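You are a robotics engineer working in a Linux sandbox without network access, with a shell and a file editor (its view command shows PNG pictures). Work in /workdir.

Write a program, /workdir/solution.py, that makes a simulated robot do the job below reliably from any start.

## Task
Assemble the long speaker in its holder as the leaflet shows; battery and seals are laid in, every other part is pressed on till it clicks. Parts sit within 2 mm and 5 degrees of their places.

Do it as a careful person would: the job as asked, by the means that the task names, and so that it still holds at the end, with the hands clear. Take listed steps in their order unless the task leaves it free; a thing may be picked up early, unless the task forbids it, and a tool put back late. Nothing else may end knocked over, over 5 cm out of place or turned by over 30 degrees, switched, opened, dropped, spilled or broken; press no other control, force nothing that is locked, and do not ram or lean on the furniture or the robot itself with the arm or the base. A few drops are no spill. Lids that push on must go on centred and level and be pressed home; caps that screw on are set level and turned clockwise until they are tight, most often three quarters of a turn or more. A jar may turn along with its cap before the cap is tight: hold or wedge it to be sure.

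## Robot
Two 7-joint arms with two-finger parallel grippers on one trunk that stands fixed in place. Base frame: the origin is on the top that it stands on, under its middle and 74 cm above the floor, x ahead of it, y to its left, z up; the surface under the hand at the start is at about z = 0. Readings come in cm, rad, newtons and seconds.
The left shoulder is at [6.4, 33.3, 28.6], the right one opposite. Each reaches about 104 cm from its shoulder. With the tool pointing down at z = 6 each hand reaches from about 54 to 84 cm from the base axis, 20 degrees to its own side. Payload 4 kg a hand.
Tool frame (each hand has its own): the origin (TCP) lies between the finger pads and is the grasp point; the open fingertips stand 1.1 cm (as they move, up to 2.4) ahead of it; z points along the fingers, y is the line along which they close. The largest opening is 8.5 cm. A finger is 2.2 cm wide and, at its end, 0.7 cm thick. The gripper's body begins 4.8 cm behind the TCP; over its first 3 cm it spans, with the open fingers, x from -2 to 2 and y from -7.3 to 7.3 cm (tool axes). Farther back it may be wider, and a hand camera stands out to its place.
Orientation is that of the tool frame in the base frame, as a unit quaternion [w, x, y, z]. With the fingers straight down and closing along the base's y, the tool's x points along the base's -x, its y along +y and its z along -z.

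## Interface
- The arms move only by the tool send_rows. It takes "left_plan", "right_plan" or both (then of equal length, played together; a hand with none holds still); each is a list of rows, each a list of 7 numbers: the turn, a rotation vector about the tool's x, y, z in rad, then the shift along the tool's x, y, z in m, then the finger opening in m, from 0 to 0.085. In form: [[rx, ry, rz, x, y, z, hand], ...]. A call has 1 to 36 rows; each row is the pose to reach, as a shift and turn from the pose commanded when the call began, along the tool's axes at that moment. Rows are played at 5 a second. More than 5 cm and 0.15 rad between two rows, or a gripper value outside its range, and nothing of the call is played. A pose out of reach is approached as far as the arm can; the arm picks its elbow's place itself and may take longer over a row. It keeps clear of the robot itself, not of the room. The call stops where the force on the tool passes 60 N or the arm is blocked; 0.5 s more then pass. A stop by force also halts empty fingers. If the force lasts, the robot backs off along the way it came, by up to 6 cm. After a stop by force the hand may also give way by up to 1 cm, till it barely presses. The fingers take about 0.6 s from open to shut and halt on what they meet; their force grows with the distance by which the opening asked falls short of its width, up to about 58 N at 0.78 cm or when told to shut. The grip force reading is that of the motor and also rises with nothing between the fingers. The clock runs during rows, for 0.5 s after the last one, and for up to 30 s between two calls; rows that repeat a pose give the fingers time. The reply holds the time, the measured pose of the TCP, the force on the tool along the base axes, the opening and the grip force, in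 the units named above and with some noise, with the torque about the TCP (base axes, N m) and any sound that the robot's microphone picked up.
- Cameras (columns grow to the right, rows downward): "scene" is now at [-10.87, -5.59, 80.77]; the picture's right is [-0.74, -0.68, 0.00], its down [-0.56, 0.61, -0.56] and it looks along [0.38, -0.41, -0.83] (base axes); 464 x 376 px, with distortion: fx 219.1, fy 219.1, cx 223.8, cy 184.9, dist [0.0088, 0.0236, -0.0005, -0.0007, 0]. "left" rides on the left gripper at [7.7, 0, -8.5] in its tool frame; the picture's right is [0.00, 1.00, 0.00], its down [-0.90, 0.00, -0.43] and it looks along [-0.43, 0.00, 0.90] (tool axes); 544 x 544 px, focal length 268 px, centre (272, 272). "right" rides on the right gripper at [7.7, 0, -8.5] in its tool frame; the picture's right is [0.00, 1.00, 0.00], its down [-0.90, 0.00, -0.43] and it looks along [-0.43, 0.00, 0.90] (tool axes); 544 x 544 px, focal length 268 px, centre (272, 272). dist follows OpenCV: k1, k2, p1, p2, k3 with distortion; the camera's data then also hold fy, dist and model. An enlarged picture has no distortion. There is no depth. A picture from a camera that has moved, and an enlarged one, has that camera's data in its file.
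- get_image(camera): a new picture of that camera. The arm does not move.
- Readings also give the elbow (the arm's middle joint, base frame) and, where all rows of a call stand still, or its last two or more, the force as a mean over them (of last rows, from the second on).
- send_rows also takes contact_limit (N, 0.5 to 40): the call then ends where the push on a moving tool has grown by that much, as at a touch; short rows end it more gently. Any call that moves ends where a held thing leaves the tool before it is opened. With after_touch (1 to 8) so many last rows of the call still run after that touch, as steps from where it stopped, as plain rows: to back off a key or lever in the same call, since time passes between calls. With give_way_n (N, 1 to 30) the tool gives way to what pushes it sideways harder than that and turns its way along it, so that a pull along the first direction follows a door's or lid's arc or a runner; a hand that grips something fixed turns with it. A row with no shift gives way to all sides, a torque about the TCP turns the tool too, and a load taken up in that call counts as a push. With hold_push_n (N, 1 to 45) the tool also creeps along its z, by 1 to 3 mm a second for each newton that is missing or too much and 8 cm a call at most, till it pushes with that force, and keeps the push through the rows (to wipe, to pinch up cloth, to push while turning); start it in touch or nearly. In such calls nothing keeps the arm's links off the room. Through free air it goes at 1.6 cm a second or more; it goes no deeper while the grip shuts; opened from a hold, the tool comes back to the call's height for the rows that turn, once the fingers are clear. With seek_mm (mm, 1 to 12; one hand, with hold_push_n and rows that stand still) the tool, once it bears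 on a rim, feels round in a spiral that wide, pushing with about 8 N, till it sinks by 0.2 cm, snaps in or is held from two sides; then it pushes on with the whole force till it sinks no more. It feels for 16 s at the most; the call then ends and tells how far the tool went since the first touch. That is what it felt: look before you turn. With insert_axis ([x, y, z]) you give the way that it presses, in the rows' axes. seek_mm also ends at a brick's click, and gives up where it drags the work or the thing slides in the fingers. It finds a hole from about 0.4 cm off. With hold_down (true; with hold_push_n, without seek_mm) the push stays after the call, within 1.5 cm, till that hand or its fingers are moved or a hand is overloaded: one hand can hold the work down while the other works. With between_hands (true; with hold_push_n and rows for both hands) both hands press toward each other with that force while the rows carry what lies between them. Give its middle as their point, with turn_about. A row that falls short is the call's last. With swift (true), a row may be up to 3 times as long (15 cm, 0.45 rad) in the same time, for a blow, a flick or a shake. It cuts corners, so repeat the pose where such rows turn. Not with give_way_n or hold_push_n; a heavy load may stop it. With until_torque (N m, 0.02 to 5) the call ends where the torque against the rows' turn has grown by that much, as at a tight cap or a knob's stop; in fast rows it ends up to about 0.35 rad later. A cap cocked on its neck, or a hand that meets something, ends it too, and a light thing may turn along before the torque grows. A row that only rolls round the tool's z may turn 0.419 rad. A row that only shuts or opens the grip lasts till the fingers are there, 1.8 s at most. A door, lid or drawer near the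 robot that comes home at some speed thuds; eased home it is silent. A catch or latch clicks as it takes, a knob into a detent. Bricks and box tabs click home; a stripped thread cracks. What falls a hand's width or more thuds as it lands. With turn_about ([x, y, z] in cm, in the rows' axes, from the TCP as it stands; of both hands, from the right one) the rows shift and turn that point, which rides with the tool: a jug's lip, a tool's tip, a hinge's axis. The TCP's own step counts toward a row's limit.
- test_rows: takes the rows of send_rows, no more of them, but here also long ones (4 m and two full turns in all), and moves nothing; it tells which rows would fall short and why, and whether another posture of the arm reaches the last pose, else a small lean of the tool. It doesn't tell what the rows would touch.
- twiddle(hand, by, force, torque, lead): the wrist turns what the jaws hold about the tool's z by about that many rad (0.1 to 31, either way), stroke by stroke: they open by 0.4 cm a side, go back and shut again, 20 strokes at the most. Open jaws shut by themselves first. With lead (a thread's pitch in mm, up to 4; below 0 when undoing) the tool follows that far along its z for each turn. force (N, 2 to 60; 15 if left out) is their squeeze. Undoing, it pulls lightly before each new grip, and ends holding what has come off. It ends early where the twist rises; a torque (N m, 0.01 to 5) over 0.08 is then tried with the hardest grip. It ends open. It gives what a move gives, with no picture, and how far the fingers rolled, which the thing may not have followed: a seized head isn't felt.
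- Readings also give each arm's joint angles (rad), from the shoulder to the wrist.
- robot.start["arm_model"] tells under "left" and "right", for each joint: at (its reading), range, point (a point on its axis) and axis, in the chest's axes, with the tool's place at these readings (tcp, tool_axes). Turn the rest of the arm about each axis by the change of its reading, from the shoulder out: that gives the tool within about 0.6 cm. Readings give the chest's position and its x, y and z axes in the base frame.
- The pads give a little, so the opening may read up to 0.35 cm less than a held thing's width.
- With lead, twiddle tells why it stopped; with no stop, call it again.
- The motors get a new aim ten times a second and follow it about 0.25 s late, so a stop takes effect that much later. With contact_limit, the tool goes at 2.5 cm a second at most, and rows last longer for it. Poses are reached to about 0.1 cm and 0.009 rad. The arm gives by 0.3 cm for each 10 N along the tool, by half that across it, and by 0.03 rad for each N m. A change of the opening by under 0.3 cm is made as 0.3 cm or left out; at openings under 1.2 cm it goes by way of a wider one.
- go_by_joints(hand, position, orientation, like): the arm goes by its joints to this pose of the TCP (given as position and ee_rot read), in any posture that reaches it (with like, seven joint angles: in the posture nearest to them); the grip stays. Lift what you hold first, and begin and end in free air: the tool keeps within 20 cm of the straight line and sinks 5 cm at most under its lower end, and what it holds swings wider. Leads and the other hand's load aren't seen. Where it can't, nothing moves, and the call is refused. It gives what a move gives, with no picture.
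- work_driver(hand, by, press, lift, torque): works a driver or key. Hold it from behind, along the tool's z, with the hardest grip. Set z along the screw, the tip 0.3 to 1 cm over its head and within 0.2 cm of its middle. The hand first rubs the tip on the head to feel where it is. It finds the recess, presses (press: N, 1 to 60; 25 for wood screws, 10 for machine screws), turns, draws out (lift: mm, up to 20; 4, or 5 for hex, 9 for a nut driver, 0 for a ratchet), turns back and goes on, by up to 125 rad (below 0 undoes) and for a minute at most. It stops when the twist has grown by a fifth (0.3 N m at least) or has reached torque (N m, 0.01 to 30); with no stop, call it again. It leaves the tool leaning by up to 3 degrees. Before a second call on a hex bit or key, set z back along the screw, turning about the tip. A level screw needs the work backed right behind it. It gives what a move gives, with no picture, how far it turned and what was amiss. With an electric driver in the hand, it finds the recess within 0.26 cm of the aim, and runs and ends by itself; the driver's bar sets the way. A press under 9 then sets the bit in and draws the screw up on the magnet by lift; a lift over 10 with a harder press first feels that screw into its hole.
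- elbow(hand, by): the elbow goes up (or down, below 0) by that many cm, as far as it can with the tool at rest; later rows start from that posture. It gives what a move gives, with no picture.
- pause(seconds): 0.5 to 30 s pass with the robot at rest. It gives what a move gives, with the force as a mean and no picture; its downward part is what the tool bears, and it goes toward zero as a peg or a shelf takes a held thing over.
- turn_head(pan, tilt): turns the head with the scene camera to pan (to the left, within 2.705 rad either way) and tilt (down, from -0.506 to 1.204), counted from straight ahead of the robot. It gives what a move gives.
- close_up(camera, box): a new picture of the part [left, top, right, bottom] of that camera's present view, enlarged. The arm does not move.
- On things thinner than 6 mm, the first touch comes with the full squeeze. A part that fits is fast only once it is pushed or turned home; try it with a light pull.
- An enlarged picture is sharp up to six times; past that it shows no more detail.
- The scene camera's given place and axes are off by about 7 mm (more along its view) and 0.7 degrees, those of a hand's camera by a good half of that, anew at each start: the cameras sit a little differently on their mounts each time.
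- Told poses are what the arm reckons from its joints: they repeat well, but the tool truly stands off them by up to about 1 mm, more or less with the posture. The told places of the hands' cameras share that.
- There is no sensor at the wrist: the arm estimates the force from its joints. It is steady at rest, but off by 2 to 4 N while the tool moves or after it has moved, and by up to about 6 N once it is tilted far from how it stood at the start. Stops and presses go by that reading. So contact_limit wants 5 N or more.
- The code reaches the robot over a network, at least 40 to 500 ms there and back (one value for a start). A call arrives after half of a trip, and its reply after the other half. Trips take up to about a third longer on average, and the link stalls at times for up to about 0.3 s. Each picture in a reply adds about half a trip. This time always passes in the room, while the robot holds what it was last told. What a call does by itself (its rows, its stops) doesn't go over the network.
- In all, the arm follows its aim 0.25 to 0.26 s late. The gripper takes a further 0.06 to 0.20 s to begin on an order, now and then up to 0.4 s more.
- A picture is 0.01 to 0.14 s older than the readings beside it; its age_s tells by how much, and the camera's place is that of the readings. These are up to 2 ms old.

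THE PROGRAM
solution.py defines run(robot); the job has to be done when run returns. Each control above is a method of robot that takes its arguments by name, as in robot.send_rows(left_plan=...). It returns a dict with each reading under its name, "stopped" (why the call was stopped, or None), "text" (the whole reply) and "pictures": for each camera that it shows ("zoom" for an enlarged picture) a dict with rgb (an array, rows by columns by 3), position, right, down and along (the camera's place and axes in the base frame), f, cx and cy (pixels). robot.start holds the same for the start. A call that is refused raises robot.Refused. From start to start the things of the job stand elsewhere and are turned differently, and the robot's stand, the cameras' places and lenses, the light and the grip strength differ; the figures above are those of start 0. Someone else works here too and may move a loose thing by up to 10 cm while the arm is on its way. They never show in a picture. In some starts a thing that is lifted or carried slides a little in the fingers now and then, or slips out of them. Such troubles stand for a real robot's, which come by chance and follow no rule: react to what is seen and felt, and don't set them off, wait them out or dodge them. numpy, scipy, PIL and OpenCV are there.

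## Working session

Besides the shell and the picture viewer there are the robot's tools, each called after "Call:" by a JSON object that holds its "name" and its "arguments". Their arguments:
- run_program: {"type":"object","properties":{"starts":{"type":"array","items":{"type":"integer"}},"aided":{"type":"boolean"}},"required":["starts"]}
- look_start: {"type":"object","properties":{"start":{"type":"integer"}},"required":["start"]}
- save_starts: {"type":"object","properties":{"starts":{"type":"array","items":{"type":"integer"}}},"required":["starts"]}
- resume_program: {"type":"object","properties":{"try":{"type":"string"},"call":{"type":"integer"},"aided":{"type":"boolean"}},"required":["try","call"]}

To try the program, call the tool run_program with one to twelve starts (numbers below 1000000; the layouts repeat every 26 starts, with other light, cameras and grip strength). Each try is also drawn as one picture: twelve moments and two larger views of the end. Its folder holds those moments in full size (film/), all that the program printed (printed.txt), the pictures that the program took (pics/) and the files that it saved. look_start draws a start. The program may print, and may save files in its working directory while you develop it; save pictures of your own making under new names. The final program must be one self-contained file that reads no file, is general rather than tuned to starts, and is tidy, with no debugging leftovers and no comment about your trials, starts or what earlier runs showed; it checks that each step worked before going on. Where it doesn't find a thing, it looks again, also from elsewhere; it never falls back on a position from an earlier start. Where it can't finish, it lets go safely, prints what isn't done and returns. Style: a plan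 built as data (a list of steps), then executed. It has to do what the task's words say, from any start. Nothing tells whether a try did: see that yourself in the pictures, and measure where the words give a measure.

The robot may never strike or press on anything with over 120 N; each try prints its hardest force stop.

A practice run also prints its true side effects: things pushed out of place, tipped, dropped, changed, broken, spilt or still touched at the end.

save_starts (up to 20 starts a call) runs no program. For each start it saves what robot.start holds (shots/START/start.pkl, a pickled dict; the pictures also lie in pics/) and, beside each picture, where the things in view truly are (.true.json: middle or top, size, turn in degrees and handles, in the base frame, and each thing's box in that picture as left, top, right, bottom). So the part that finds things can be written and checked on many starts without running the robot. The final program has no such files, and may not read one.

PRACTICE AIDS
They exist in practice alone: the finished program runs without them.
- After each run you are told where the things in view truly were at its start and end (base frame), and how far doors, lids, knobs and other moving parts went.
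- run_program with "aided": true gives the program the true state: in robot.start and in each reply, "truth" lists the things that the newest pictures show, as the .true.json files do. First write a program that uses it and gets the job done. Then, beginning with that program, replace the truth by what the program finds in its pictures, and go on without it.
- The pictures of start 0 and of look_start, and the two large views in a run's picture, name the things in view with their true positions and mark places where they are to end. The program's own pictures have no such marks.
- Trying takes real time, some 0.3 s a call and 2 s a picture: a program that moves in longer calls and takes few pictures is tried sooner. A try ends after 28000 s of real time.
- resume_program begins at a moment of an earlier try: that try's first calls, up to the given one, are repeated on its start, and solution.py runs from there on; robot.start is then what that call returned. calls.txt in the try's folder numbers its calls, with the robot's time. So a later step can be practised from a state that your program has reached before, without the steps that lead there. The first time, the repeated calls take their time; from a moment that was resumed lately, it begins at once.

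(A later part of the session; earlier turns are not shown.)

```bash
cd /workdir && cat src/a_geom.py src/b_models.py
```

```text
"""Assembles the long speaker in its holder, step by step as the leaflet shows.

Lengths are in cm and angles in rad unless a name says otherwise. A pose is a 4 x 4 matrix.
"""
from copy import copy
from dataclasses import dataclass, field, replace
from functools import cache, cached_property
from itertools import islice, product, takewhile

import cv2
import numpy as np
from scipy import fft
from scipy.spatial.transform import Rotation


# ---------------------------------------------------------------- poses

def turn(axis, angle):
    cos, sin = np.cos(angle), np.sin(angle)
    if axis == "y":
        return np.array([[cos, 0, sin], [0, 1, 0], [-sin, 0, cos]])
    return np.array([[cos, -sin, 0], [sin, cos, 0], [0, 0, 1]])


def pose(position=(0, 0, 0), axes=None):
    result = np.eye(4)
    result[:3, 3] = position
    if axes is not None:
        result[:3, :3] = axes
    return result


def flat_pose(x, y, z, yaw):
    return pose((x, y, z), turn("z", yaw))


def nudge(step):
    """The pose for a step (x, y, z, rotation vector)."""
    return pose(step[:3], Rotation.from_rotvec(step[3:]).as_matrix())


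def step_of(frame):
    return np.r_[frame[:3, 3], Rotation.from_matrix(frame[:3, :3]).as_rotvec()]


def inverse(frame):
    return pose(-frame[:3, :3].T @ frame[:3, 3], frame[:3, :3].T)


def carry(frame, points):
    return np.asarray(points, float) @ frame[:3, :3].T + frame[:3, 3]


def shifted(frame, by):
    return pose(frame[:3, 3] + by, frame[:3, :3])


def at_height(frame, height):
    return pose((*frame[:2, 3], height), frame[:3, :3])


def on_table(frame):
    return flat_pose(*frame[:2, 3], 0, yaw_of(frame))


def yaw_of(frame):
    return np.arctan2(frame[1, 0], frame[0, 0])


def gap(first, second):
    """The distance between two poses, seen from above."""
    return np.linalg.norm(first[:2, 3] - second[:2, 3])


def unit(vectors):
    return vectors / np.maximum(np.linalg.norm(vectors, axis=-1, keepdims=True), 1e-9)


# ---------------------------------------------------------------- shapes

UP = np.array([0.0, 0.0, 1.0])


@dataclass(frozen=True)
class Block:
    """An upright prism over a rectangle with round corners; holes are blocks taken out of it."""
    x: float
    y: float
    length: float
    width: float
    foot: float
    top: float
    corner: float = 0.0
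    bevel: float = 0.0
    holes: tuple = ()
    edges: str = "top foot side"
    colour: str = ""

    def moved(self, x, y, z):
        return replace(self, x=self.x + x, y=self.y + y, foot=self.foot + z, top=self.top + z,
                       holes=tuple(hole.moved(x, y, z) for hole in self.holes))

    @property
    def middle(self):
        return np.array([self.x, self.y, (self.foot + self.top) / 2])

    def bounds(self, frame):
        """The lowest and the highest coordinates of the block when its frame is this one."""
        core = np.array([self.length / 2 - self.corner, self.width / 2 - self.corner, (self.top - self.foot) / 2])
        half = np.abs(frame[:3, :3]) @ core + self.corner * np.linalg.norm(frame[:3, :2], axis=1)
        return carry(frame, self.middle) - half, carry(frame, self.middle) + half

    def outside(self, points):
        """How far points lie outside the outline, seen from above."""
        a = np.abs(points[..., 0] - self.x) - self.length / 2 + self.corner
        b = np.abs(points[..., 1] - self.y) - self.width / 2 + self.corner
        side = np.hypot(np.maximum(a, 0), np.maximum(b, 0)) + np.minimum(np.maximum(a, b), 0) - self.corner
        for hole in self.holes:
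            side = np.maximum(side, -hole.outside(points))
        return side

    def distance(self, points):
        side = self.outside(points)
        level = np.maximum(self.foot - points[..., 2], points[..., 2] - self.top)
        return np.hypot(np.maximum(side, 0), np.maximum(level, 0)) + np.minimum(np.maximum(side, level), 0)

    def hides(self, eye, points, grow=-0.02):
        """Which of the points the block hides from the eye."""
        low = np.array([self.x - self.length / 2, self.y - self.width / 2, self.foot]) - grow
        high = np.array([self.x + self.length / 2, self.y + self.width / 2, self.top]) + grow
        rays = eye - points + 1e-9
        a, b = (low - points) / rays, (high - points) / rays
        enter = np.maximum(np.minimum(a, b).max(1), 0.004)
        leave = np.minimum(np.maximum(a, b).min(1), 1.0)
        hidden = enter < leave
        along = enter[hidden, None] + (leave - enter)[hidden, None] * np.linspace(0.01, 0.99, 7)
        inner = points[hidden, None] + along[..., None] * rays[hidden, None]
        hidden[hidden] = (self.outside(inner) < grow).any(1)
        return hidden

    def outline(self, spacing):
        """Points round the outline, with their outward normals."""
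        half = np.array([self.length, self.width]) / 2 - self.corner
        corners = half * np.array([[1, 1], [-1, 1], [-1, -1], [1, -1]])
        points, angles = [], []
        for k in range(4):
            start, end = corners[k - 1], corners[k]
            for t in spread(np.linalg.norm(end - start), spacing):
                points.append(start + (end - start) * t)
                angles.append(k * np.pi / 2)
            for t in spread(self.corner * np.pi / 2, spacing):
                points.append(end)
                angles.append((k + t) * np.pi / 2)
        normals = np.c_[np.cos(angles), np.sin(angles), np.zeros(len(angles))]
        return np.c_[np.reshape(points, (-1, 2)) + (self.x, self.y), normals[:, 2]] + self.corner * normals, normals

    def edge_samples(self, spacing, sign=1):
        """Rows of (core point, one face's normal, the other's, radius) along the block's edges."""
        points, normals = self.outline(spacing)
        normals = normals * sign
        rows = []
        for name, level, face in (("top", self.top, UP), ("foot", self.foot, -UP)):
            if name in self.edges:
                core = points + level * UP - self.bevel * (normals + face)
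                rows.append(np.c_[core, normals, np.tile(np.r_[face, self.bevel], (len(core), 1))])
        if "side" in self.edges and sign > 0:
            radius, height = max(self.corner, self.bevel), self.top - self.foot - 2 * self.bevel
            for a, b in ((1, 1), (-1, 1), (-1, -1), (1, -1)):
                x, y = self.x + a * (self.length / 2 - radius), self.y + b * (self.width / 2 - radius)
                for t in spread(height, spacing):
                    rows.append([[x, y, self.foot + self.bevel + t * height, a, 0, 0, 0, b, 0, radius]])
        rows += [hole.edge_samples(spacing, -1) for hole in self.holes]
        return np.vstack(rows) if rows else np.zeros((0, 10))


def spread(length, spacing):
    count = int(length / spacing + 0.4321)
    return (np.arange(count) + 0.5) / max(count, 1)


def rod(x, y, diameter, foot, top, **rest):
    return Block(x, y, diameter, diameter, foot, top, diameter / 2, **rest)


class Shape:
    """A body made of blocks; lie is the pose of their frame in the body's."""

    def __init__(self, spacing, *blocks, lie=np.eye(4)):
        self.spacing, self.blocks, self.lie, self.back = spacing, blocks, lie, inverse(lie)
        self.samples = np.vstack([block.edge_samples(spacing) for block in blocks])
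        self.samples[:, :9] = (self.samples[:, :9].reshape(-1, 3) @ lie[:3, :3].T).reshape(-1, 9)
        self.samples[:, :3] += lie[:3, 3]
        self.low, self.high = np.min([b.bounds(lie)[0] for b in blocks], 0), np.max([b.bounds(lie)[1] for b in blocks], 0)
        self.middle = (self.low + self.high) / 2
        self.corners = np.stack(np.meshgrid(*zip(self.low, self.high)), axis=-1).reshape(-1, 3)
        self.radius = np.linalg.norm(self.high - self.low) / 2
        self.box = Block(*self.middle[:2], *(self.high - self.low)[:2], self.low[2], self.high[2])

    def turned(self, axes):
        """The same body as it lies when turned so, with its middle over the origin."""
        trial = Shape(self.spacing, *self.blocks, lie=pose(axes=axes) @ self.lie)
        return Shape(self.spacing, *self.blocks, lie=shifted(trial.lie, -np.r_[trial.middle[:2], trial.low[2]]))

    def distance(self, points):
        points = carry(self.back, points)
        return np.min([block.distance(points) for block in self.blocks], axis=0)

    def hides(self, eye, points, grow=-0.02):
        hidden = self.box.hides(eye, points, max(grow, 0.01))
        if hidden.any():
            eye, points = carry(self.back, eye), carry(self.back, points[hidden])
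            hidden[hidden] = np.any([block.hides(eye, points, grow) for block in self.blocks], axis=0)
        return hidden

    @cached_property
    def hull(self):
        return Shape(50.0, self.box)

    @cached_property
    def paint(self):
        """For each colour, points just over the top of its blocks."""
        share, paint = np.stack(np.meshgrid(*[np.linspace(-0.5, 0.5, 21)] * 3), axis=-1).reshape(-1, 3), {}
        for block in (block for block in self.blocks if block.colour):
            points = block.middle + share * (block.length, block.width, block.top - block.foot)
            points = carry(self.lie, points[block.outside(points) < -0.08])
            top = points[points[:, 2] > points[:, 2].max() - 0.01]
            top[:, 2] = block.bounds(self.lie)[1][2] + 0.01
            paint[block.colour] = np.vstack([top, *paint.get(block.colour, ())])
        return paint

    def edges_seen(self, eye):
        """Points and directions of the edges that an eye (in the shape's frame) sees."""
        core, first, second = self.samples[:, :3], self.samples[:, 3:6], self.samples[:, 6:9]
        radius = self.samples[:, 9]
        sight, along, middle = unit(eye - core), np.cross(first, second), unit(first + second)
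        faces = ((first * sight).sum(1) > 0).astype(int) + ((second * sight).sum(1) > 0)
        grazing = unit(np.cross(along, sight))
        grazing *= np.sign((grazing * middle).sum(1, keepdims=True))
        points = core + radius[:, None] * np.where(faces[:, None] == 1, grazing, middle)
        keep = (faces == 1) | (faces == 2) & (radius < 0.13)
        keep[keep] = ~self.hides(eye, points[keep] + 0.02 * sight[keep], -0.02 - self.blocks[0].bevel / 3)
        return points[keep], along[keep]


# ---------------------------------------------------------------- the speaker and its parts

BOTH = (1, -1)
ALONG, ACROSS = 0.0, np.pi / 2


@dataclass(frozen=True)
class Grip:
    """Where the fingers take a part: at (x, y), closing in a direction, on faces between two heights.

    They let go by opening by the slack and sliding along x. A grip that cannot seat the part only moves it.
    """
    x: float
    direction: float
    width: float
    low: float
    high: float
    slack: float = 0.5
    squeeze: float = 0.4
    slide: float = 0.0
    drop: float = 0.0
    seats: bool = True
    y: float = 0.0


def tips(x, opening, height, *directions):
    """Ways to set the fingertips on top of a part."""
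    return tuple(Grip(x, direction, opening, height, height + 0.05, slack=0) for direction in directions)


@dataclass(frozen=True, eq=False)
class Kind:
    """A kind of part; it looks the same in so many turns about its upright axis.

    Thin walls can be pinched. One that has toppled is righted by a turn about its y axis, in a grip that seats.
    """
    name: str
    shape: Shape
    turns: int
    grips: tuple
    presses: tuple = ()
    walls: bool = False
    righting: float = 0.0


def toppled(kind, axis, degrees, turns, righting=90, centre=None):
    """The kind as it lies after a turn about its own x or y axis; a round one is gripped at a height on its axis."""
    shape = kind.shape.turned(turn("y", np.radians(degrees)) @ turn("z", np.pi / 2 * (axis == "x")))
    length, width, top = shape.high - shape.low
    if centre:
        x, _, z = carry(shape.lie, centre * UP)
        grips = [Grip(x, ACROSS, width, max(z - 0.8, 0.12), z + 0.7)]
    else:
        grips = [grip for low in (max(top - 1.25, 0.15), top - 0.55) for grip in (
            *(Grip(x, ACROSS, width, low, top) for x in (0, -0.6, 0.6)),
            *(Grip(0, ALONG, length, low, top, seats=False, y=side * (width / 2 - 0.5)) for side in BOTH))]
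    for low, high in (block.bounds(shape.lie) for block in shape.blocks if kind.walls):
        (x, y, _), size = ((low + high) / 2).round(3), (high - low).round(3)
        if high[2] > top - 0.01 and size[0] < 0.35:
            grips += [Grip(x, ALONG, size[0], top - 0.55, top, seats=False)]
        if high[2] > top - 0.01 and size[1] < 0.35:
            grips += [Grip(x + aside, ACROSS, size[1], top - 0.55, top, y=y) for aside in (0, -0.75)]
    return Kind(kind.name, shape, turns, tuple(dict.fromkeys(grips)), righting=np.radians(righting))


ROUND = 24

FITTINGS = Shape(
    0.08,
    *(Block(x, 0, 0.25, 1.6, 1.2, 1.9, edges="top") for x in (-8.375, -1.625)),
    *(Block(x, 1.3 * side, 0.8, 0.3, 1.2, 1.9, edges="top") for x in (-7.2, -3.6) for side in BOTH),
    *(rod(x, 1.7 * side, 0.8, 1.2, 1.8, edges="top") for x in (1.2, 6.4, 8.4) for side in BOTH))

CAVITY = Block(0, 0, 18.4, 5, 1.2, 4.8, 0.2, edges="top")
THICK_WALLS = Shape(50.0, Block(0, 0, 24, 11, 0, 4.8, holes=(CAVITY,)))

SHELL = Shape(
    0.12,
    Block(0, 0, 19, 5.6, 0.8, 4.8, 0.5, edges="top", holes=(CAVITY,)),
    Block(0, 0, 19, 5.6, 0.8, 1.2, 0.5, edges=""),
    *FITTINGS.blocks)

HOLDER = Shape(
    0.2,
    Block(0, 0, 23.6, 9.6, 0, 0.8, edges="top"),
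    *(Block(6.5 * end, 3.41 * side, 2.95, 1.15, 0.8, 2.6, bevel=0.15, colour="blue") for end in BOTH for side in BOTH),
    *(Block(10.11 * end, 0, 1.15, 2.95, 0.8, 2.6, bevel=0.15, colour="blue") for end in BOTH))

SHELL_IN_HOLDER = Shape(0.15, *SHELL.blocks, *HOLDER.blocks)

BATTERY = Kind("battery", Shape(
    0.08,
    Block(0, 0, 6.4, 2.2, 0, 1.6, 0.3, 0.3, colour="blue"),
    *(Block(2.4 * end, 0, 0.002, 2.22, 0.3, 1.3, edges="side") for end in BOTH),
    *(Block(2.4 * end, 0, 0.002, 1.7, 1.5, 1.62, edges="top") for end in BOTH)),
    2, (Grip(2.75, ACROSS, 2.2, 0.8, 1.6, slack=0.1, slide=1.9),
        Grip(0, ACROSS, 2.2, 0.3, 1.4, seats=False), Grip(0, ALONG, 6.4, 0.3, 1.4, seats=False),
        Grip(0, ALONG, 6.4, 0.8, 1.6, seats=False)),
    tips(0, 0, 1.6, ALONG, ACROSS))

CLIP = Kind("clip", Shape(
    0.05,
    Block(0, 0, 1.4, 2.9, 1.0, 1.3, bevel=0.06, edges="top side", colour="white"),
    Block(0, 0, 1.4, 2.3, 1.0, 1.3, edges="foot"),
    *(Block(0, 1.3 * side, 1.4, 0.3, 0, 1.0, edges="foot side") for side in BOTH)),
    2, (Grip(0, ALONG, 1.4, 0.93, 1.3), Grip(0, ACROSS, 2.9, 0.93, 1.3, seats=False),
        Grip(0, ALONG, 1.4, 0.5, 1.3, seats=False, y=1.1)),
    tips(0, 0, 1.3, ALONG, ACROSS), walls=True)

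BOARD = Kind("board", Shape(
    0.08,
    Block(0, 0, 8.2, 4.4, 0, 0.16, colour="green",
          holes=(rod(-3.6, -1.7, 0.47, 0, 0.16, edges="top"), rod(1.6, 1.7, 0.47, 0, 0.16, edges="top"))),
    Block(-2.7, 0, 1.8, 0.8, 0.16, 0.56, colour="black"),
    *(Block(0.2 + 0.3525 * fin, 0, 0.19, 1.6, 0.16, 1.56, edges="top") for fin in range(-2, 3)),
    *(Block(2.8, y, 1.2, 1.2, 0.16, 0.86, edges="top") for y in (1.1, -1.5)),
    rod(2.8, 1.1, 0.6, 0.86, 4.35, bevel=0.12, edges="top side"),
    rod(2.8, -1.5, 0.6, 0.86, 4.15, bevel=0.12, edges="top side"),
    *(rod(x, y, 0.56, 0.16, 0.86, edges="top") for x, y in ((-1.2, 1.6), (-0.4, 1.7), (0.4, -1.7)))),
    1, (Grip(0.2, ACROSS, 1.6, 0.96, 1.56, slack=0.4), Grip(0.2, ALONG, 1.6, 0.96, 1.56, slack=0.4)),
    tips(0.2, 0, 1.56, ALONG, ACROSS))

MODULE = Kind("module", Shape(
    0.05,
    Block(0, 0, 2.4, 1.4, 0.4, 0.6, edges="top side", colour="red"),
    Block(0, 0, 2.4, 0.9, 0.4, 0.5, edges="foot"),
    *(Block(0, 0.575 * side, 2.4, 0.25, 0, 0.4, edges="foot side") for side in BOTH),
    Block(0, 0, 1.6, 1.15, 0.6, 1.0, edges="top side")),
    2, (Grip(0, ACROSS, 1.4, 0.12, 0.6), Grip(0, ALONG, 2.4, 0.12, 0.6, seats=False),
        Grip(0.8, ACROSS, 1.4, 0.12, 0.6, seats=False), Grip(0, ALONG, 2.4, 0.12, 0.6, seats=False, y=0.45)),
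    tips(0, 0, 1.0, ALONG, ACROSS))

BAFFLE = Kind("baffle", Shape(
    0.1,
    Block(0, 0, 19, 5.6, 0.6, 1.0, 0.5, colour="black",
          holes=(*(rod(x, 0, 3.3, 0.6, 1.0, edges="foot") for x in (-6.6, 2.8)), rod(-1.9, 0, 2.85, 0.6, 1.0),
                 *(rod(7.6, y, 0.78, 0.6, 1.0) for y in (1.1, -1.5)))),
    *(rod(x, 0, 3.6, 1.0, 1.35, edges="top", holes=(rod(x, 0, 3.3, 1.0, 1.35, edges="top"),)) for x in (-6.6, 2.8)),
    *(rod(x, 2.3 * side, 0.32, 1.0, 1.7, edges="") for x in (-9, 5.2) for side in BOTH),
    *(Block(0, 2.325 * side, 17, 0.25, 0, 0.6, edges="") for side in BOTH)),
    1, (Grip(0.3, ACROSS, 5.6, 0.6, 1.0, slack=0.8), *(Grip(5 * end, ACROSS, 5.6, 0.3, 1.0, seats=False) for end in BOTH)),
    tips(0.3, 3.8, 1.0, ACROSS))

SEAL = Kind("seal", Shape(
    0.06,
    rod(0, 0, 4.4, 0, 0.4, colour="orange", holes=(rod(0, 0, 3.7, 0, 0.4),))),
    ROUND, (Grip(1.88, ALONG, 0.65, -0.06, 0.4, slack=0.7, squeeze=0.65, drop=0.42),), tips(0, 3.4, 0.4, ALONG))

DRIVER = Kind("driver", Shape(
    0.06,
    rod(0, 0, 4.4, 1.87, 2.37, colour="black"),
    rod(0, 0, 3.22, 2.37, 2.4, edges="top", holes=(rod(0, 0, 2.5, 2.36, 2.38, edges="top"),)),
    rod(0, 0, 1.0, 2.37, 2.45, edges="", colour="copper"),
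    rod(0, 0, 3.2, 1.55, 1.87, edges=""),
    rod(0, 0, 2.2, 0, 1.55, edges="foot")),
    ROUND, (Grip(0, ALONG, 4.4, 1.9, 2.37),), tips(0, 3.3, 2.37, ALONG))

DISC = Kind("bass disc", Shape(
    0.06,
    rod(0, 0, 3.6, 0.5, 0.9, colour="black"),
    rod(0, 0, 2.2, 0.9, 1.6, bevel=0.08, edges="top side"),
    rod(0, 0, 2.75, 0, 0.5, edges="")),
    ROUND, (Grip(0, ALONG, 2.2, 1.0, 1.55),), tips(0, 0, 1.6, ALONG))

BUTTON = Kind("button", Shape(0.04, rod(0, 0, 1.4, 0, 1.1, bevel=0.08, colour="orange")),
              ROUND, (Grip(0, ALONG, 1.4, 0.25, 1.05),), tips(0, 0, 1.1, ALONG))

KNOB = Kind("knob", Shape(0.05, rod(0, 0, 1.97, 0, 1.5, bevel=0.1, colour="black")),
            ROUND, (Grip(0, ALONG, 2.0, 0.4, 1.45),), tips(0, 0, 1.5, ALONG))

GRILLE = Kind("grille", Shape(
    0.1,
    Block(0, 0, 15.2, 5.6, 0, 1.6, 0.5, colour="white", holes=(Block(0, 0, 14.36, 4.76, 1.5, 1.6, edges="top"),)),
    Block(0, 0, 14.36, 4.76, 1.3, 1.5, edges="", colour="black")),
    2, (Grip(0, ACROSS, 5.6, 0.4, 1.6, slack=0.8), *(Grip(x, ACROSS, 5.6, 0.3, 1.6, seats=False) for x in (3, 5.8))),
    tips(0, 4.4, 1.6, ACROSS))

KINDS = GRILLE, BAFFLE, BOARD, BATTERY, SEAL, DRIVER, DISC, MODULE, BUTTON, KNOB, CLIP
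TOPPLED = (toppled(BATTERY, "x", 90, 2),
           toppled(CLIP, "y", 90, 1), toppled(CLIP, "y", 180, 2), toppled(CLIP, "x", 90, 1),
           toppled(MODULE, "x", 90, 1), toppled(MODULE, "x", 180, 2), toppled(MODULE, "y", 90, 1),
           toppled(DRIVER, "y", 59.5, 1, 60, 2.1), toppled(DRIVER, "y", 180, ROUND, 100, 2.1),
           toppled(DISC, "y", 180, ROUND, 120, 0.7),
           toppled(BUTTON, "y", 90, 1, 90, 0.55), toppled(KNOB, "y", 90, 1, 90, 0.75))


def lies_of(kind):
    """All the ways in which a kind of part can lie, the upright one first."""
    return [other for other in KINDS + TOPPLED if other.name == kind.name]


# ---------------------------------------------------------------- the gripper

WIDE_OPEN = 8.5
DOWN = np.diag([-1.0, 1.0, -1.0])
MOUNT = pose((7.7, 0, -8.44), Rotation.from_euler("zy", (np.pi / 2, -0.4459)).as_matrix())


def tip_ahead(opening):
    """How far the fingertips stand ahead of the tool's origin."""
    return np.sqrt(33.05 - (opening / 2 - 0.57) ** 2) - 3.3


@cache
def gripper_shape(opening):
    """What the gripper hides from its own camera."""
    half, tip = opening / 2, tip_ahead(opening)
    fingers = [Block(0, side * (half + inner + thick / 2), wide, thick, tip - foot, tip - top, edges="")
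               for side in BOTH
               for wide, inner, thick, top, foot in ((2.2, 0, 0.7, 0, 3.8), (1.5, 0.7, 0.7, 0.6, 3.8),
                                                     (2.8, 0.1, 3.4, 3.7, 6.5), (4.0, -0.3, 4.5, 5.5, 9.0))]
    return Shape(1.0, *fingers, Block(0, 0, 2.4, 8, -12, -4.8, edges=""), rod(0, 0, 7.6, -12, -7.2, edges=""))


@cache
def gripper_balls(opening):
    """Balls (x, y, z, radius) in the tool's frame that cover the hand and keep it clear of things."""
    half, tip = opening / 2, tip_ahead(opening)
    pads = [(x, y, back, 0) for x in np.linspace(-1.1, 1.1, 5) for y in (0.12, 0.72) for back in (0, 0.5, 1.2, 2.0, 3.0)]
    carriers = [(x, 1.33, back, 0) for x in (-0.75, 0, 0.75) for back in (1.0, 1.7, 2.4, 3.1, 3.7)]
    knuckles = [(x, y, back, radius) for x in (-0.5, 0.5)
                for y, back, radius in ((1.2, 4.7, 0.9), (2.3, 5.3, 1.1), (2.0, 7.0, 1.8), (1.5, 9.0, 2.0))]
    fingers = [(x, side * (half + y), tip - back, radius) for x, y, back, radius in pads + carriers + knuckles
               for side in BOTH]
    body = [(0, 0, -7.3, 2.6), (0, 4.6, -9.5, 2.6), (0, -4.6, -9.5, 2.6), (8.2, 0, -9.8, 3.6), (5, 0, -12.5, 3.0),
            *((0, 0, -z, 4.8) for z in (12, 16, 20, 24, 28, 31))]
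    return np.array(fingers + body)


class FingerEdges:
    """Edges of the wide open gripper that its own camera sees."""
    LINES = (((1.1, 4.88, -2.5), (1.1, 4.88, 0.4)), ((1.1, 4.39, -2.5), (1.1, 4.39, 0.4)),
             ((-1.1, 4.25, -2.4), (-1.1, 4.25, 0.4)), ((1.1, 4.45, -2.62), (1.1, 4.8, -2.62)),
             ((0.95, 4.4, 0.94), (0.95, 4.8, 0.94)), ((1.13, 0.85, -4.87), (1.13, 1.4, -4.87)),
             ((1.13, 0.1, -5.045), (1.13, 0.7, -4.895)))

    def __init__(self):
        ends = np.array([np.multiply(line, (1, side, 1)) for line in self.LINES for side in BOTH])
        share = np.linspace(0, 1, 16)[:, None, None]
        self.points = (ends[:, 0] * (1 - share) + ends[:, 1] * share).reshape(-1, 3)
        self.directions = np.tile(unit(ends[:, 1] - ends[:, 0]), (len(share), 1))

    def edges_seen(self, eye):
        return self.points, self.directions
```

```bash
cd /workdir && cat src/c_vision.py src/d_arms.py
```

```text
# ---------------------------------------------------------------- fitting shapes to pictures

def camera_pose(picture):
    left, _, right = np.linalg.svd(np.c_[picture["right"], picture["down"], picture["along"]])
    return pose(picture["position"], left @ right)


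class View:
    """A picture with its camera's pose, and the known (shape, frame) pairs that may hide things in it."""

    def __init__(self, picture, camera, known=()):
        self.rgb, self.camera, self.known, self.mask = picture["rgb"], camera, list(known), None
        self.eye, self.size = camera[:3, 3], np.array(self.rgb.shape[1::-1])
        self.focal, self.centre = picture["f"], np.array([picture["cx"], picture["cy"]]) - 0.5
        self.tone = np.log(cv2.GaussianBlur(self.rgb.astype(np.float32), (0, 0), 0.8) + 20)

    def among(self, things):
        """The same view with more things known."""
        view = copy(self)
        view.known, view.mask = self.known + list(things), None
        return view

    def depth(self, points):
        return np.maximum((points - self.eye) @ self.camera[:3, 2], 1e-3)

    def project(self, points):
        return self.centre + self.focal * ((points - self.eye) @ self.camera[:3, :2]) / self.depth(points)[..., None]

    def shows(self, points):
        pixels = self.project(points)
        seen = ((pixels > 4) & (pixels < self.size - 5)).all(1)
        for shape, frame in self.known:
            back = inverse(frame)
            seen[seen] = ~shape.hides(carry(back, self.eye), carry(back, points[seen]), 0.06)
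        return seen

    def edges(self, shape, frame):
        """The shape's visible edge points, their pixels and the edges' normals in the picture."""
        points, directions = shape.edges_seen(carry(inverse(frame), self.eye))
        points, directions = carry(frame, points), directions @ frame[:3, :3].T
        seen = self.shows(points)
        points, pixels = points[seen], self.project(points[seen])
        tangents = unit(self.project(points + 1e-3 * directions[seen]) - pixels)
        return points, pixels, tangents[:, ::-1] * (-1, 1)

    def unexplained(self, pixels):
        """Which of the pixels are away from the edges of the known things."""
        if self.mask is None:
            self.mask = np.ones(self.tone.shape[:2], np.float32)
            for shape, frame in self.known:
                points = carry(frame, shape.edges_seen(carry(inverse(frame), self.eye))[0])
                points = points[self.shows(points + 0.2 * unit(self.eye - points))]
                for pixel, depth in zip(np.rint(self.project(points)).astype(int).tolist(), self.depth(points)):
                    cv2.circle(self.mask, pixel, round(0.16 * self.focal / depth), 0, -1)
        return sample(self.mask, pixels) > 0.5

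    def evidence(self, shape, frame):
        """How much of the shape the unexplained edges bear out, from 0 to 1, in the direction where that is least."""
        points, pixels, normals = self.edges(shape, frame)
        fresh = self.unexplained(pixels[None])[0] if len(points) else []
        if sum(fresh) < 6:
            return 0.0
        pixels, normals = pixels[fresh], normals[fresh]
        weights = self.nearest_edges(pixels, normals, max(0.02 * self.focal / np.median(self.depth(points)), 1.0))[1]
        found = (normals.T * (3 * weights / (1 + 2 * weights))) @ normals
        expected = normals.T @ normals + 0.03 * len(normals) * np.eye(2)
        share = len(normals) / len(shape.edges_seen(carry(inverse(frame), self.eye))[0])
        return np.linalg.eigvals(np.linalg.solve(expected, found)).real.min() * min(share / 0.6, 1)

    def apart(self, shape, first, second):
        """How far apart the shape looks in two frames."""
        points = [carry(frame, shape.corners) for frame in (first, second)]
        pixels = np.linalg.norm(self.project(points[0]) - self.project(points[1]), axis=1)
        return (pixels * self.depth(points[0])).mean() / self.focal

    def nearest_edges(self, pixels, normals, reach):
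        """For each pixel, the way along its normal to the likeliest edge, and that edge's weight."""
        span = int(3 * reach) + 3
        steps = np.arange(-span, span + 0.1, 0.5)
        line = pixels[:, None] + steps[:, None] * normals[:, None]
        aside = normals[:, None, ::-1] * (-1, 1)
        profile = np.mean([sample(self.tone, line + k * aside) for k in range(-2, 3)], axis=0)
        slope, steps = np.linalg.norm(profile[:, 4:] - profile[:, :-4], axis=2) / 2, steps[3:-3]
        before, here, after = slope[:, :-2], slope[:, 1:-1], slope[:, 2:]
        weight = (here >= before) * (here > after) * (here > 0.012) * here / (here + 0.06)
        weight = weight * np.exp(-steps ** 2 / (2 * reach ** 2))
        best = np.arange(len(pixels)), weight.argmax(1)
        bend = np.minimum(before[best] - 2 * here[best] + after[best], -1e-9)
        return steps[best[1]] + 0.5 * np.clip(0.5 * (before[best] - after[best]) / bend, -1, 1), weight[best]

    def agreement(self, shape, frame, pivot, steps, grain):
        """How well the shape's edges lie along those in the picture after each of the pivot's steps."""
        points, _, normals = self.edges(shape, frame)
        if len(points) < 3:
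            return np.zeros(len(steps))
        few = slice(None, None, len(points) // 160 + 1)
        local, blur = carry(inverse(pivot), points[few]), grain * self.focal / np.median(self.depth(points))
        moved = carry(pivot, local @ Rotation.from_rotvec(steps[:, 3:]).as_matrix().transpose(0, 2, 1) + steps[:, None, :3])
        pixels = self.project(moved).clip(0, self.size - 1)
        low, high = np.maximum(pixels.min((0, 1)) - 8, 0).astype(int), (pixels.max((0, 1)) + 8).astype(int)
        field = cv2.GaussianBlur(edge_field(self.tone[low[1]:high[1], low[0]:high[0]]), (0, 0), max(blur, 0.5))
        return (sample(field, pixels - low) * doubled(normals[few])).sum(2).mean(1)


def sample(image, pixels):
    return cv2.remap(image, pixels.astype(np.float32), None, cv2.INTER_LINEAR, borderMode=cv2.BORDER_REPLICATE)


def doubled(directions):
    """Directions in a plane with their angles doubled, so that opposite ones are the same."""
    x, y = directions[..., 0], directions[..., 1]
    return np.stack([x * x - y * y, 2 * x * y], axis=-1)


def edge_field(tone):
    """For each pixel, the doubled normal of the edge through it, as long as the edge is clear (up to 1)."""
    slopes = np.stack([cv2.Sobel(tone, cv2.CV_32F, *order, scale=1 / 8) for order in ((1, 0), (0, 1))], axis=-1)
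    strength = np.sqrt((slopes ** 2).sum((2, 3)))
    return doubled(slopes).sum(2) / (strength * (strength + 0.08) + 1e-9)[..., None]


@dataclass
class Fit:
    frame: np.ndarray
    match: float


SCATTER = np.random.default_rng(0).normal(size=(5000, 6))


def find(views, shape, frame, leeway, pivot=None, grain=0.06):
    """The best fit from the frame itself and from the likeliest of many poses round it."""
    pivot = frame if pivot is None else pivot
    steps, starts = SCATTER * leeway, [np.zeros(6)]
    scores = sum(view.agreement(shape, frame, pivot, steps, grain) for view in views)
    for _ in range(3):
        starts.append(steps[scores.argmax()])
        scores[np.linalg.norm((steps - starts[-1]) * (1, 1, 1, 3, 3, 3), axis=1) < 3 * grain] = -1
    return max((fit(views, shape, frame, leeway, pivot, 2 * grain, start) for start in starts), key=lambda found: found.match)


def fit(views, shape, frame, leeway, pivot=None, reach=0.15, step=(0, 0, 0, 0, 0, 0)):
    """Moves the frame, beginning with the step, till the shape's edges lie on those in the views.

    The leeway tells how far it is likely to move along and about the pivot's axes.
    """
    pivot = frame if pivot is None else pivot
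    held, stiffness = inverse(pivot) @ frame, np.diag(1 / np.maximum(leeway, 1e-5) ** 2)
    step, match = np.array(step, float), 0.0
    for width in np.geomspace(reach, 0.02, 5).tolist() + [0.02]:
        now = pivot @ nudge(step)
        rows = np.vstack([edge_rows(view, shape, now @ held, now, width) for view in views])
        if len(rows) < 12:
            return Fit(frame, 0.0)
        slopes, gaps, scales, weights = rows[:, :6], rows[:, 6], rows[:, 7], rows[:, 8]
        change = np.zeros(6)
        for _ in range(4):
            trust = weights / (1 + ((gaps - slopes @ change) / scales) ** 2) * 40 / len(rows) / (scales / 2) ** 2
            change = np.linalg.solve((slopes.T * trust) @ slopes + stiffness, (slopes.T * trust) @ gaps - stiffness @ step)
        step, match = step + change, weights.mean()
    return Fit(pivot @ nudge(step) @ held, match)


def edge_rows(view, shape, frame, pivot, width):
    """For each edge point: its slopes by a step of the pivot, its gap, the gap's scale and a weight."""
    points, pixels, normals = view.edges(shape, frame)
    if len(points) < 3:
        return np.zeros((0, 9))
    pixel_size = view.depth(points) / view.focal
    reach = max(width / np.median(pixel_size), 1.0)
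    gaps, weights = view.nearest_edges(pixels, normals, reach)
    outward = ((pixels - view.centre) * normals).sum(1) / view.focal
    slopes = np.c_[normals, -outward] @ view.camera[:3, :3].T @ pivot[:3, :3]
    return np.c_[slopes, np.cross(carry(inverse(pivot), points), slopes), gaps * pixel_size, reach * pixel_size, weights]


# ---------------------------------------------------------------- the arms

UPPER_ARM, FOREARM, WRIST_TO_TOOL = 42.08, 31.43, 30.95
SHOULDER = {"left": np.array([6.0, 33.0, 28.58]), "right": np.array([6.0, -33.0, 28.58])}
JOINT_SIGNS = {"left": np.array([-1, 1, 1, 1, 1, 1, 1]), "right": np.array([1, 1, -1, 1, -1, 1, -1])}
JOINT_LOW = np.array([-2.6, -0.25, 0, 0.3, -2.0, 0.2, -np.pi])
JOINT_HIGH = np.array([2.6, 1.6, 0, 2.5, 2.0, 1.95, np.pi])
HALF_TURN = np.diag([-1.0, -1.0, 1.0])
GIVE = np.array([0.015, 0.015, 0.03])


class Trouble(Exception):
    """A step did not go as it should."""


def joints_for(side, tool):
    """The joint angles for a tool pose, with the elbow up; the arm is stretched where the pose is too far."""
    wrist = tool[:3, 3] - WRIST_TO_TOOL * tool[:3, 2] - SHOULDER[side]
    bend = np.clip((wrist @ wrist - UPPER_ARM ** 2 - FOREARM ** 2) / (2 * UPPER_ARM * FOREARM), -1, 1)
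    elbow, swing = np.arccos(bend), np.arctan2(wrist[1], wrist[0])
    lift = np.arctan2(np.hypot(*wrist[:2]), wrist[2]) - np.arctan2(FOREARM * np.sin(elbow), UPPER_ARM + FOREARM * bend)
    rest = (turn("z", swing) @ turn("y", lift + elbow)).T @ tool[:3, :3] @ HALF_TURN
    return np.array([swing, lift, 0, elbow, np.arctan2(rest[1, 2], rest[0, 2]), np.arccos(np.clip(rest[2, 2], -1, 1)),
                     np.arctan2(rest[2, 1], -rest[2, 0])])


def tool_at(side, joints):
    swing, lift, _, elbow = joints[:4]
    upper, fore = turn("z", swing) @ turn("y", lift), turn("z", swing) @ turn("y", lift + elbow)
    axes = fore @ turn("z", joints[4]) @ turn("y", joints[5]) @ turn("z", joints[6]) @ HALF_TURN
    return pose(SHOULDER[side] + UPPER_ARM * upper[:, 2] + FOREARM * fore[:, 2] + WRIST_TO_TOOL * axes[:, 2], axes)


def arm_balls(side, joints):
    """Balls that cover the upper arm and the forearm."""
    swing = turn("z", joints[0])
    elbow = SHOULDER[side] + UPPER_ARM * swing @ turn("y", joints[1])[:, 2]
    wrist = elbow + FOREARM * swing @ turn("y", joints[1] + joints[3])[:, 2]
    centres = np.vstack([np.linspace(SHOULDER[side], elbow, 6)[2:], np.linspace(elbow, wrist, 5)[1:]])
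    return np.c_[centres, np.full(len(centres), 6.0)]


def reaches(side, tool, count=7):
    joints = joints_for(side, tool)
    return ((JOINT_LOW <= joints) & (joints <= JOINT_HIGH))[:count].all()


def between(start, end, stride, swing=0.12):
    """Poses along the straight way from start to end, the end among them."""
    step = step_of(inverse(start) @ end)
    count = int(max(np.linalg.norm(step[:3]) / stride, np.linalg.norm(step[3:]) / swing)) + 1
    return [start @ nudge(step * (k + 1) / count) for k in range(count)]


class Hand:
    """One arm with its gripper and camera; held is the pose, in the tool's frame, of the part that it holds."""

    def __init__(self, robot, side):
        self.robot, self.side = robot, side
        self.mount_error, self.offset = None, np.zeros(3)
        self.opening, self.clicks = WIDE_OPEN, 0
        self.part, self.held = None, None
        self.read(robot.start)
        self.aim = self.reading

    @property
    def pose(self):
        return shifted(self.reading, self.offset)

    def read(self, reply):
        axes = Rotation.from_quat(np.roll(reply[self.side + "_ee_rot"], -1)).as_matrix()
        self.reading = pose(reply[self.side + "_position"], axes)
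        self.force = np.array(reply[self.side + "_wrist_force"])
        self.width = reply[self.side + "_width"]
        self.joints = reply[self.side + "_joint angles"] * JOINT_SIGNS[self.side]
        self.stopped = reply["stopped"]
        self.listen(reply)

    def listen(self, reply):
        self.clicks += "snap" in (reply.get("heard") or "")

    def feel_part(self):
        """Keeps track of the held part, and notices its loss."""
        if self.part:
            self.part.frame = self.pose @ self.held
            if self.width < self.opening + 0.12 or "left the tool" in (self.stopped or ""):
                self.part.lost, self.part = True, None
                raise Trouble("it is not between the fingers")

    def play(self, poses, loaded=False, **options):
        """Sends the tool through the poses in one call; tells why it was stopped, if it was."""
        goals = [shifted(goal, -self.offset) for goal in poses]
        steps = [step_of(inverse(self.aim) @ goal) for goal in goals]
        rows = [[*step[3:].tolist(), *(step[:3] / 100).tolist(), self.opening / 100] for step in steps]
        try:
            self.read(self.robot.send_rows(**{self.side + "_plan": rows}, **options))
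        except self.robot.Refused as refusal:
            raise Trouble(f"a move of the {self.side} hand was refused: {refusal}") from None
        lag = self.reading[:3, 3] - goals[-1][:3, 3]
        if loaded and not self.stopped:
            self.aim = goals[-1]
        elif self.stopped or np.linalg.norm(lag) > 0.4:
            self.aim = shifted(self.reading, -GIVE * self.force)
        elif np.linalg.norm(self.force) < 5:
            self.aim = shifted(pose(goals[-1][:3, 3], self.reading[:3, :3]), 0.35 * lag)
        else:
            self.aim = goals[-1]
        self.feel_part()
        return self.stopped

    def follow(self, waypoints, stride=3.0, **options):
        """Sends the tool along straight lines; a repeated waypoint is a rest."""
        poses = [shifted(self.aim, self.offset)]
        for waypoint in waypoints:
            poses += between(poses[-1], waypoint, stride)
        for chunk in (poses[first:first + 22] for first in range(1, len(poses), 22)):
            if self.play(chunk, **options) or np.linalg.norm(self.pose[:3, 3] - chunk[-1][:3, 3]) > 0.8:
                return self.stopped or "it fell short"
        return None

    def go(self, *waypoints, stride=3.0, **options):
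        """A move that has to arrive."""
        stopped = self.follow([*waypoints, waypoints[-1]], stride, **options)
        if stopped:
            raise Trouble(f"the {self.side} hand did not arrive: {stopped}")

    def swing_to(self, joints):
        """Goes by the joints, which also puts the elbow up; tells whether the arm was willing to."""
        goal = tool_at(self.side, joints)
        orientation = np.roll(Rotation.from_matrix(goal[:3, :3]).as_quat(), 1).tolist()
        try:
            self.read(self.robot.go_by_joints(hand=self.side, position=goal[:3, 3].tolist(), orientation=orientation,
                                              like=(joints * JOINT_SIGNS[self.side]).tolist()))
        except self.robot.Refused:
            return False
        self.aim = self.reading if self.stopped else pose(goal[:3, 3], self.reading[:3, :3])
        self.feel_part()
        if self.stopped:
            raise Trouble(f"the {self.side} hand did not arrive: {self.stopped}")
        return True

    def lift_elbow(self):
        """Puts the elbow up again where it has drifted aside."""
        if abs(self.joints[2]) > 0.5:
            try:
                self.read(self.robot.elbow(hand=self.side, by=15))
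            except self.robot.Refused:
                return
            self.feel_part()

    def winding(self):
        """The whole turns that the last joint has made."""
        return 2 * np.pi * round((self.joints[6] - joints_for(self.side, self.pose)[6]) / (2 * np.pi))

    def rise(self, height, stride=1.5):
        self.go(shifted(self.pose, height * UP), stride=stride)

    def press(self, force, depth):
        """Presses straight down till a click, the force or the depth is reached, and lets up again."""
        start, rest, clicks = self.pose, self.force.clip(-2, 2), self.clicks
        lead, give = np.zeros(3), 0.035
        for _ in range(8):
            missing = force * UP + rest - self.force
            if self.clicks > clicks or missing[2] < 3 or start[2, 3] - self.pose[2, 3] > depth:
                break
            lead -= missing.clip(-14, 14) * (0.015, 0.015, 0.9 * give)
            if self.play([shifted(start, lead)] * 2, loaded=True):
                break
            give = np.clip((self.pose[2, 3] - start[2, 3] - lead[2]) / max(self.force[2] - rest[2], 3), 0.03, 0.1)
        self.play([at_height(start, self.pose[2, 3] + 0.05)] * 2)

    def set_opening(self, opening):
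        self.opening = float(np.clip(opening, 0, WIDE_OPEN))
        self.play([shifted(self.aim, self.offset)] * 2)

    def picture(self, box):
        reply = self.robot.close_up(camera=self.side, box=[float(edge) for edge in box])
        self.listen(reply)
        return reply["pictures"]["zoom"]

    def box_round(self, points):
        """The square part of the camera's view that holds the points."""
        seen = carry(inverse(self.pose @ MOUNT @ self.mount_error), points)
        pixels = np.clip(272 + 267.9 * seen[:, :2] / np.maximum(seen[:, 2:], 1), 0, 544)
        half = np.clip(np.ptp(pixels, axis=0).max() / 2 + 8, 46, 272)
        middle = np.clip((pixels.min(0) + pixels.max(0)) / 2, half, 544 - half)
        return np.r_[middle - half, middle + half]

    def view_of(self, picture):
        camera = camera_pose(picture)
        tool = camera @ inverse(MOUNT)
        self.offset = tool[:3, 3] - self.reading[:3, 3]
        return View(picture, camera @ self.mount_error, [(gripper_shape(round(self.width, 1)), tool)])

    def look_at(self, shape, frame, margin, things=()):
        """An enlarged view of a shape and of a margin round it."""
        points = carry(frame, shape.corners + margin * np.sign(shape.corners - shape.middle) * (1, 1, 0))
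        return self.view_of(self.picture(self.box_round(points))).among(things)

    def look_round(self):
        """The camera's whole view, put together from four enlarged pictures."""
        tiles = [[self.picture((x, y, x + 272, y + 272)) for x in (0, 272)] for y in (0, 272)]
        whole = np.vstack([np.hstack([tile["rgb"] for tile in row]) for row in tiles])
        return self.view_of({**tiles[0][0], "rgb": whole})

    def calibrate(self):
        """Finds how the camera really sits, from the edges of the open fingers."""
        boxes = ((40, 270, 230, 460), (314, 270, 504, 460), (182, 364, 362, 544))
        views = [View(self.picture(box), MOUNT) for box in boxes]
        rough = find(views, FingerEdges(), np.eye(4), (0.45, 0.45, 0.7, 0.004, 0.004, 0.005), MOUNT, 0.1).frame
        best = find(views, FingerEdges(), rough, (0.15, 0.15, 0.2, 0.006, 0.006, 0.006), rough @ MOUNT, 0.05)
        if best.match < 0.6:
            raise Trouble(f"the {self.side} camera does not see its fingers well")
        self.mount_error = inverse(best.frame @ MOUNT) @ MOUNT
```

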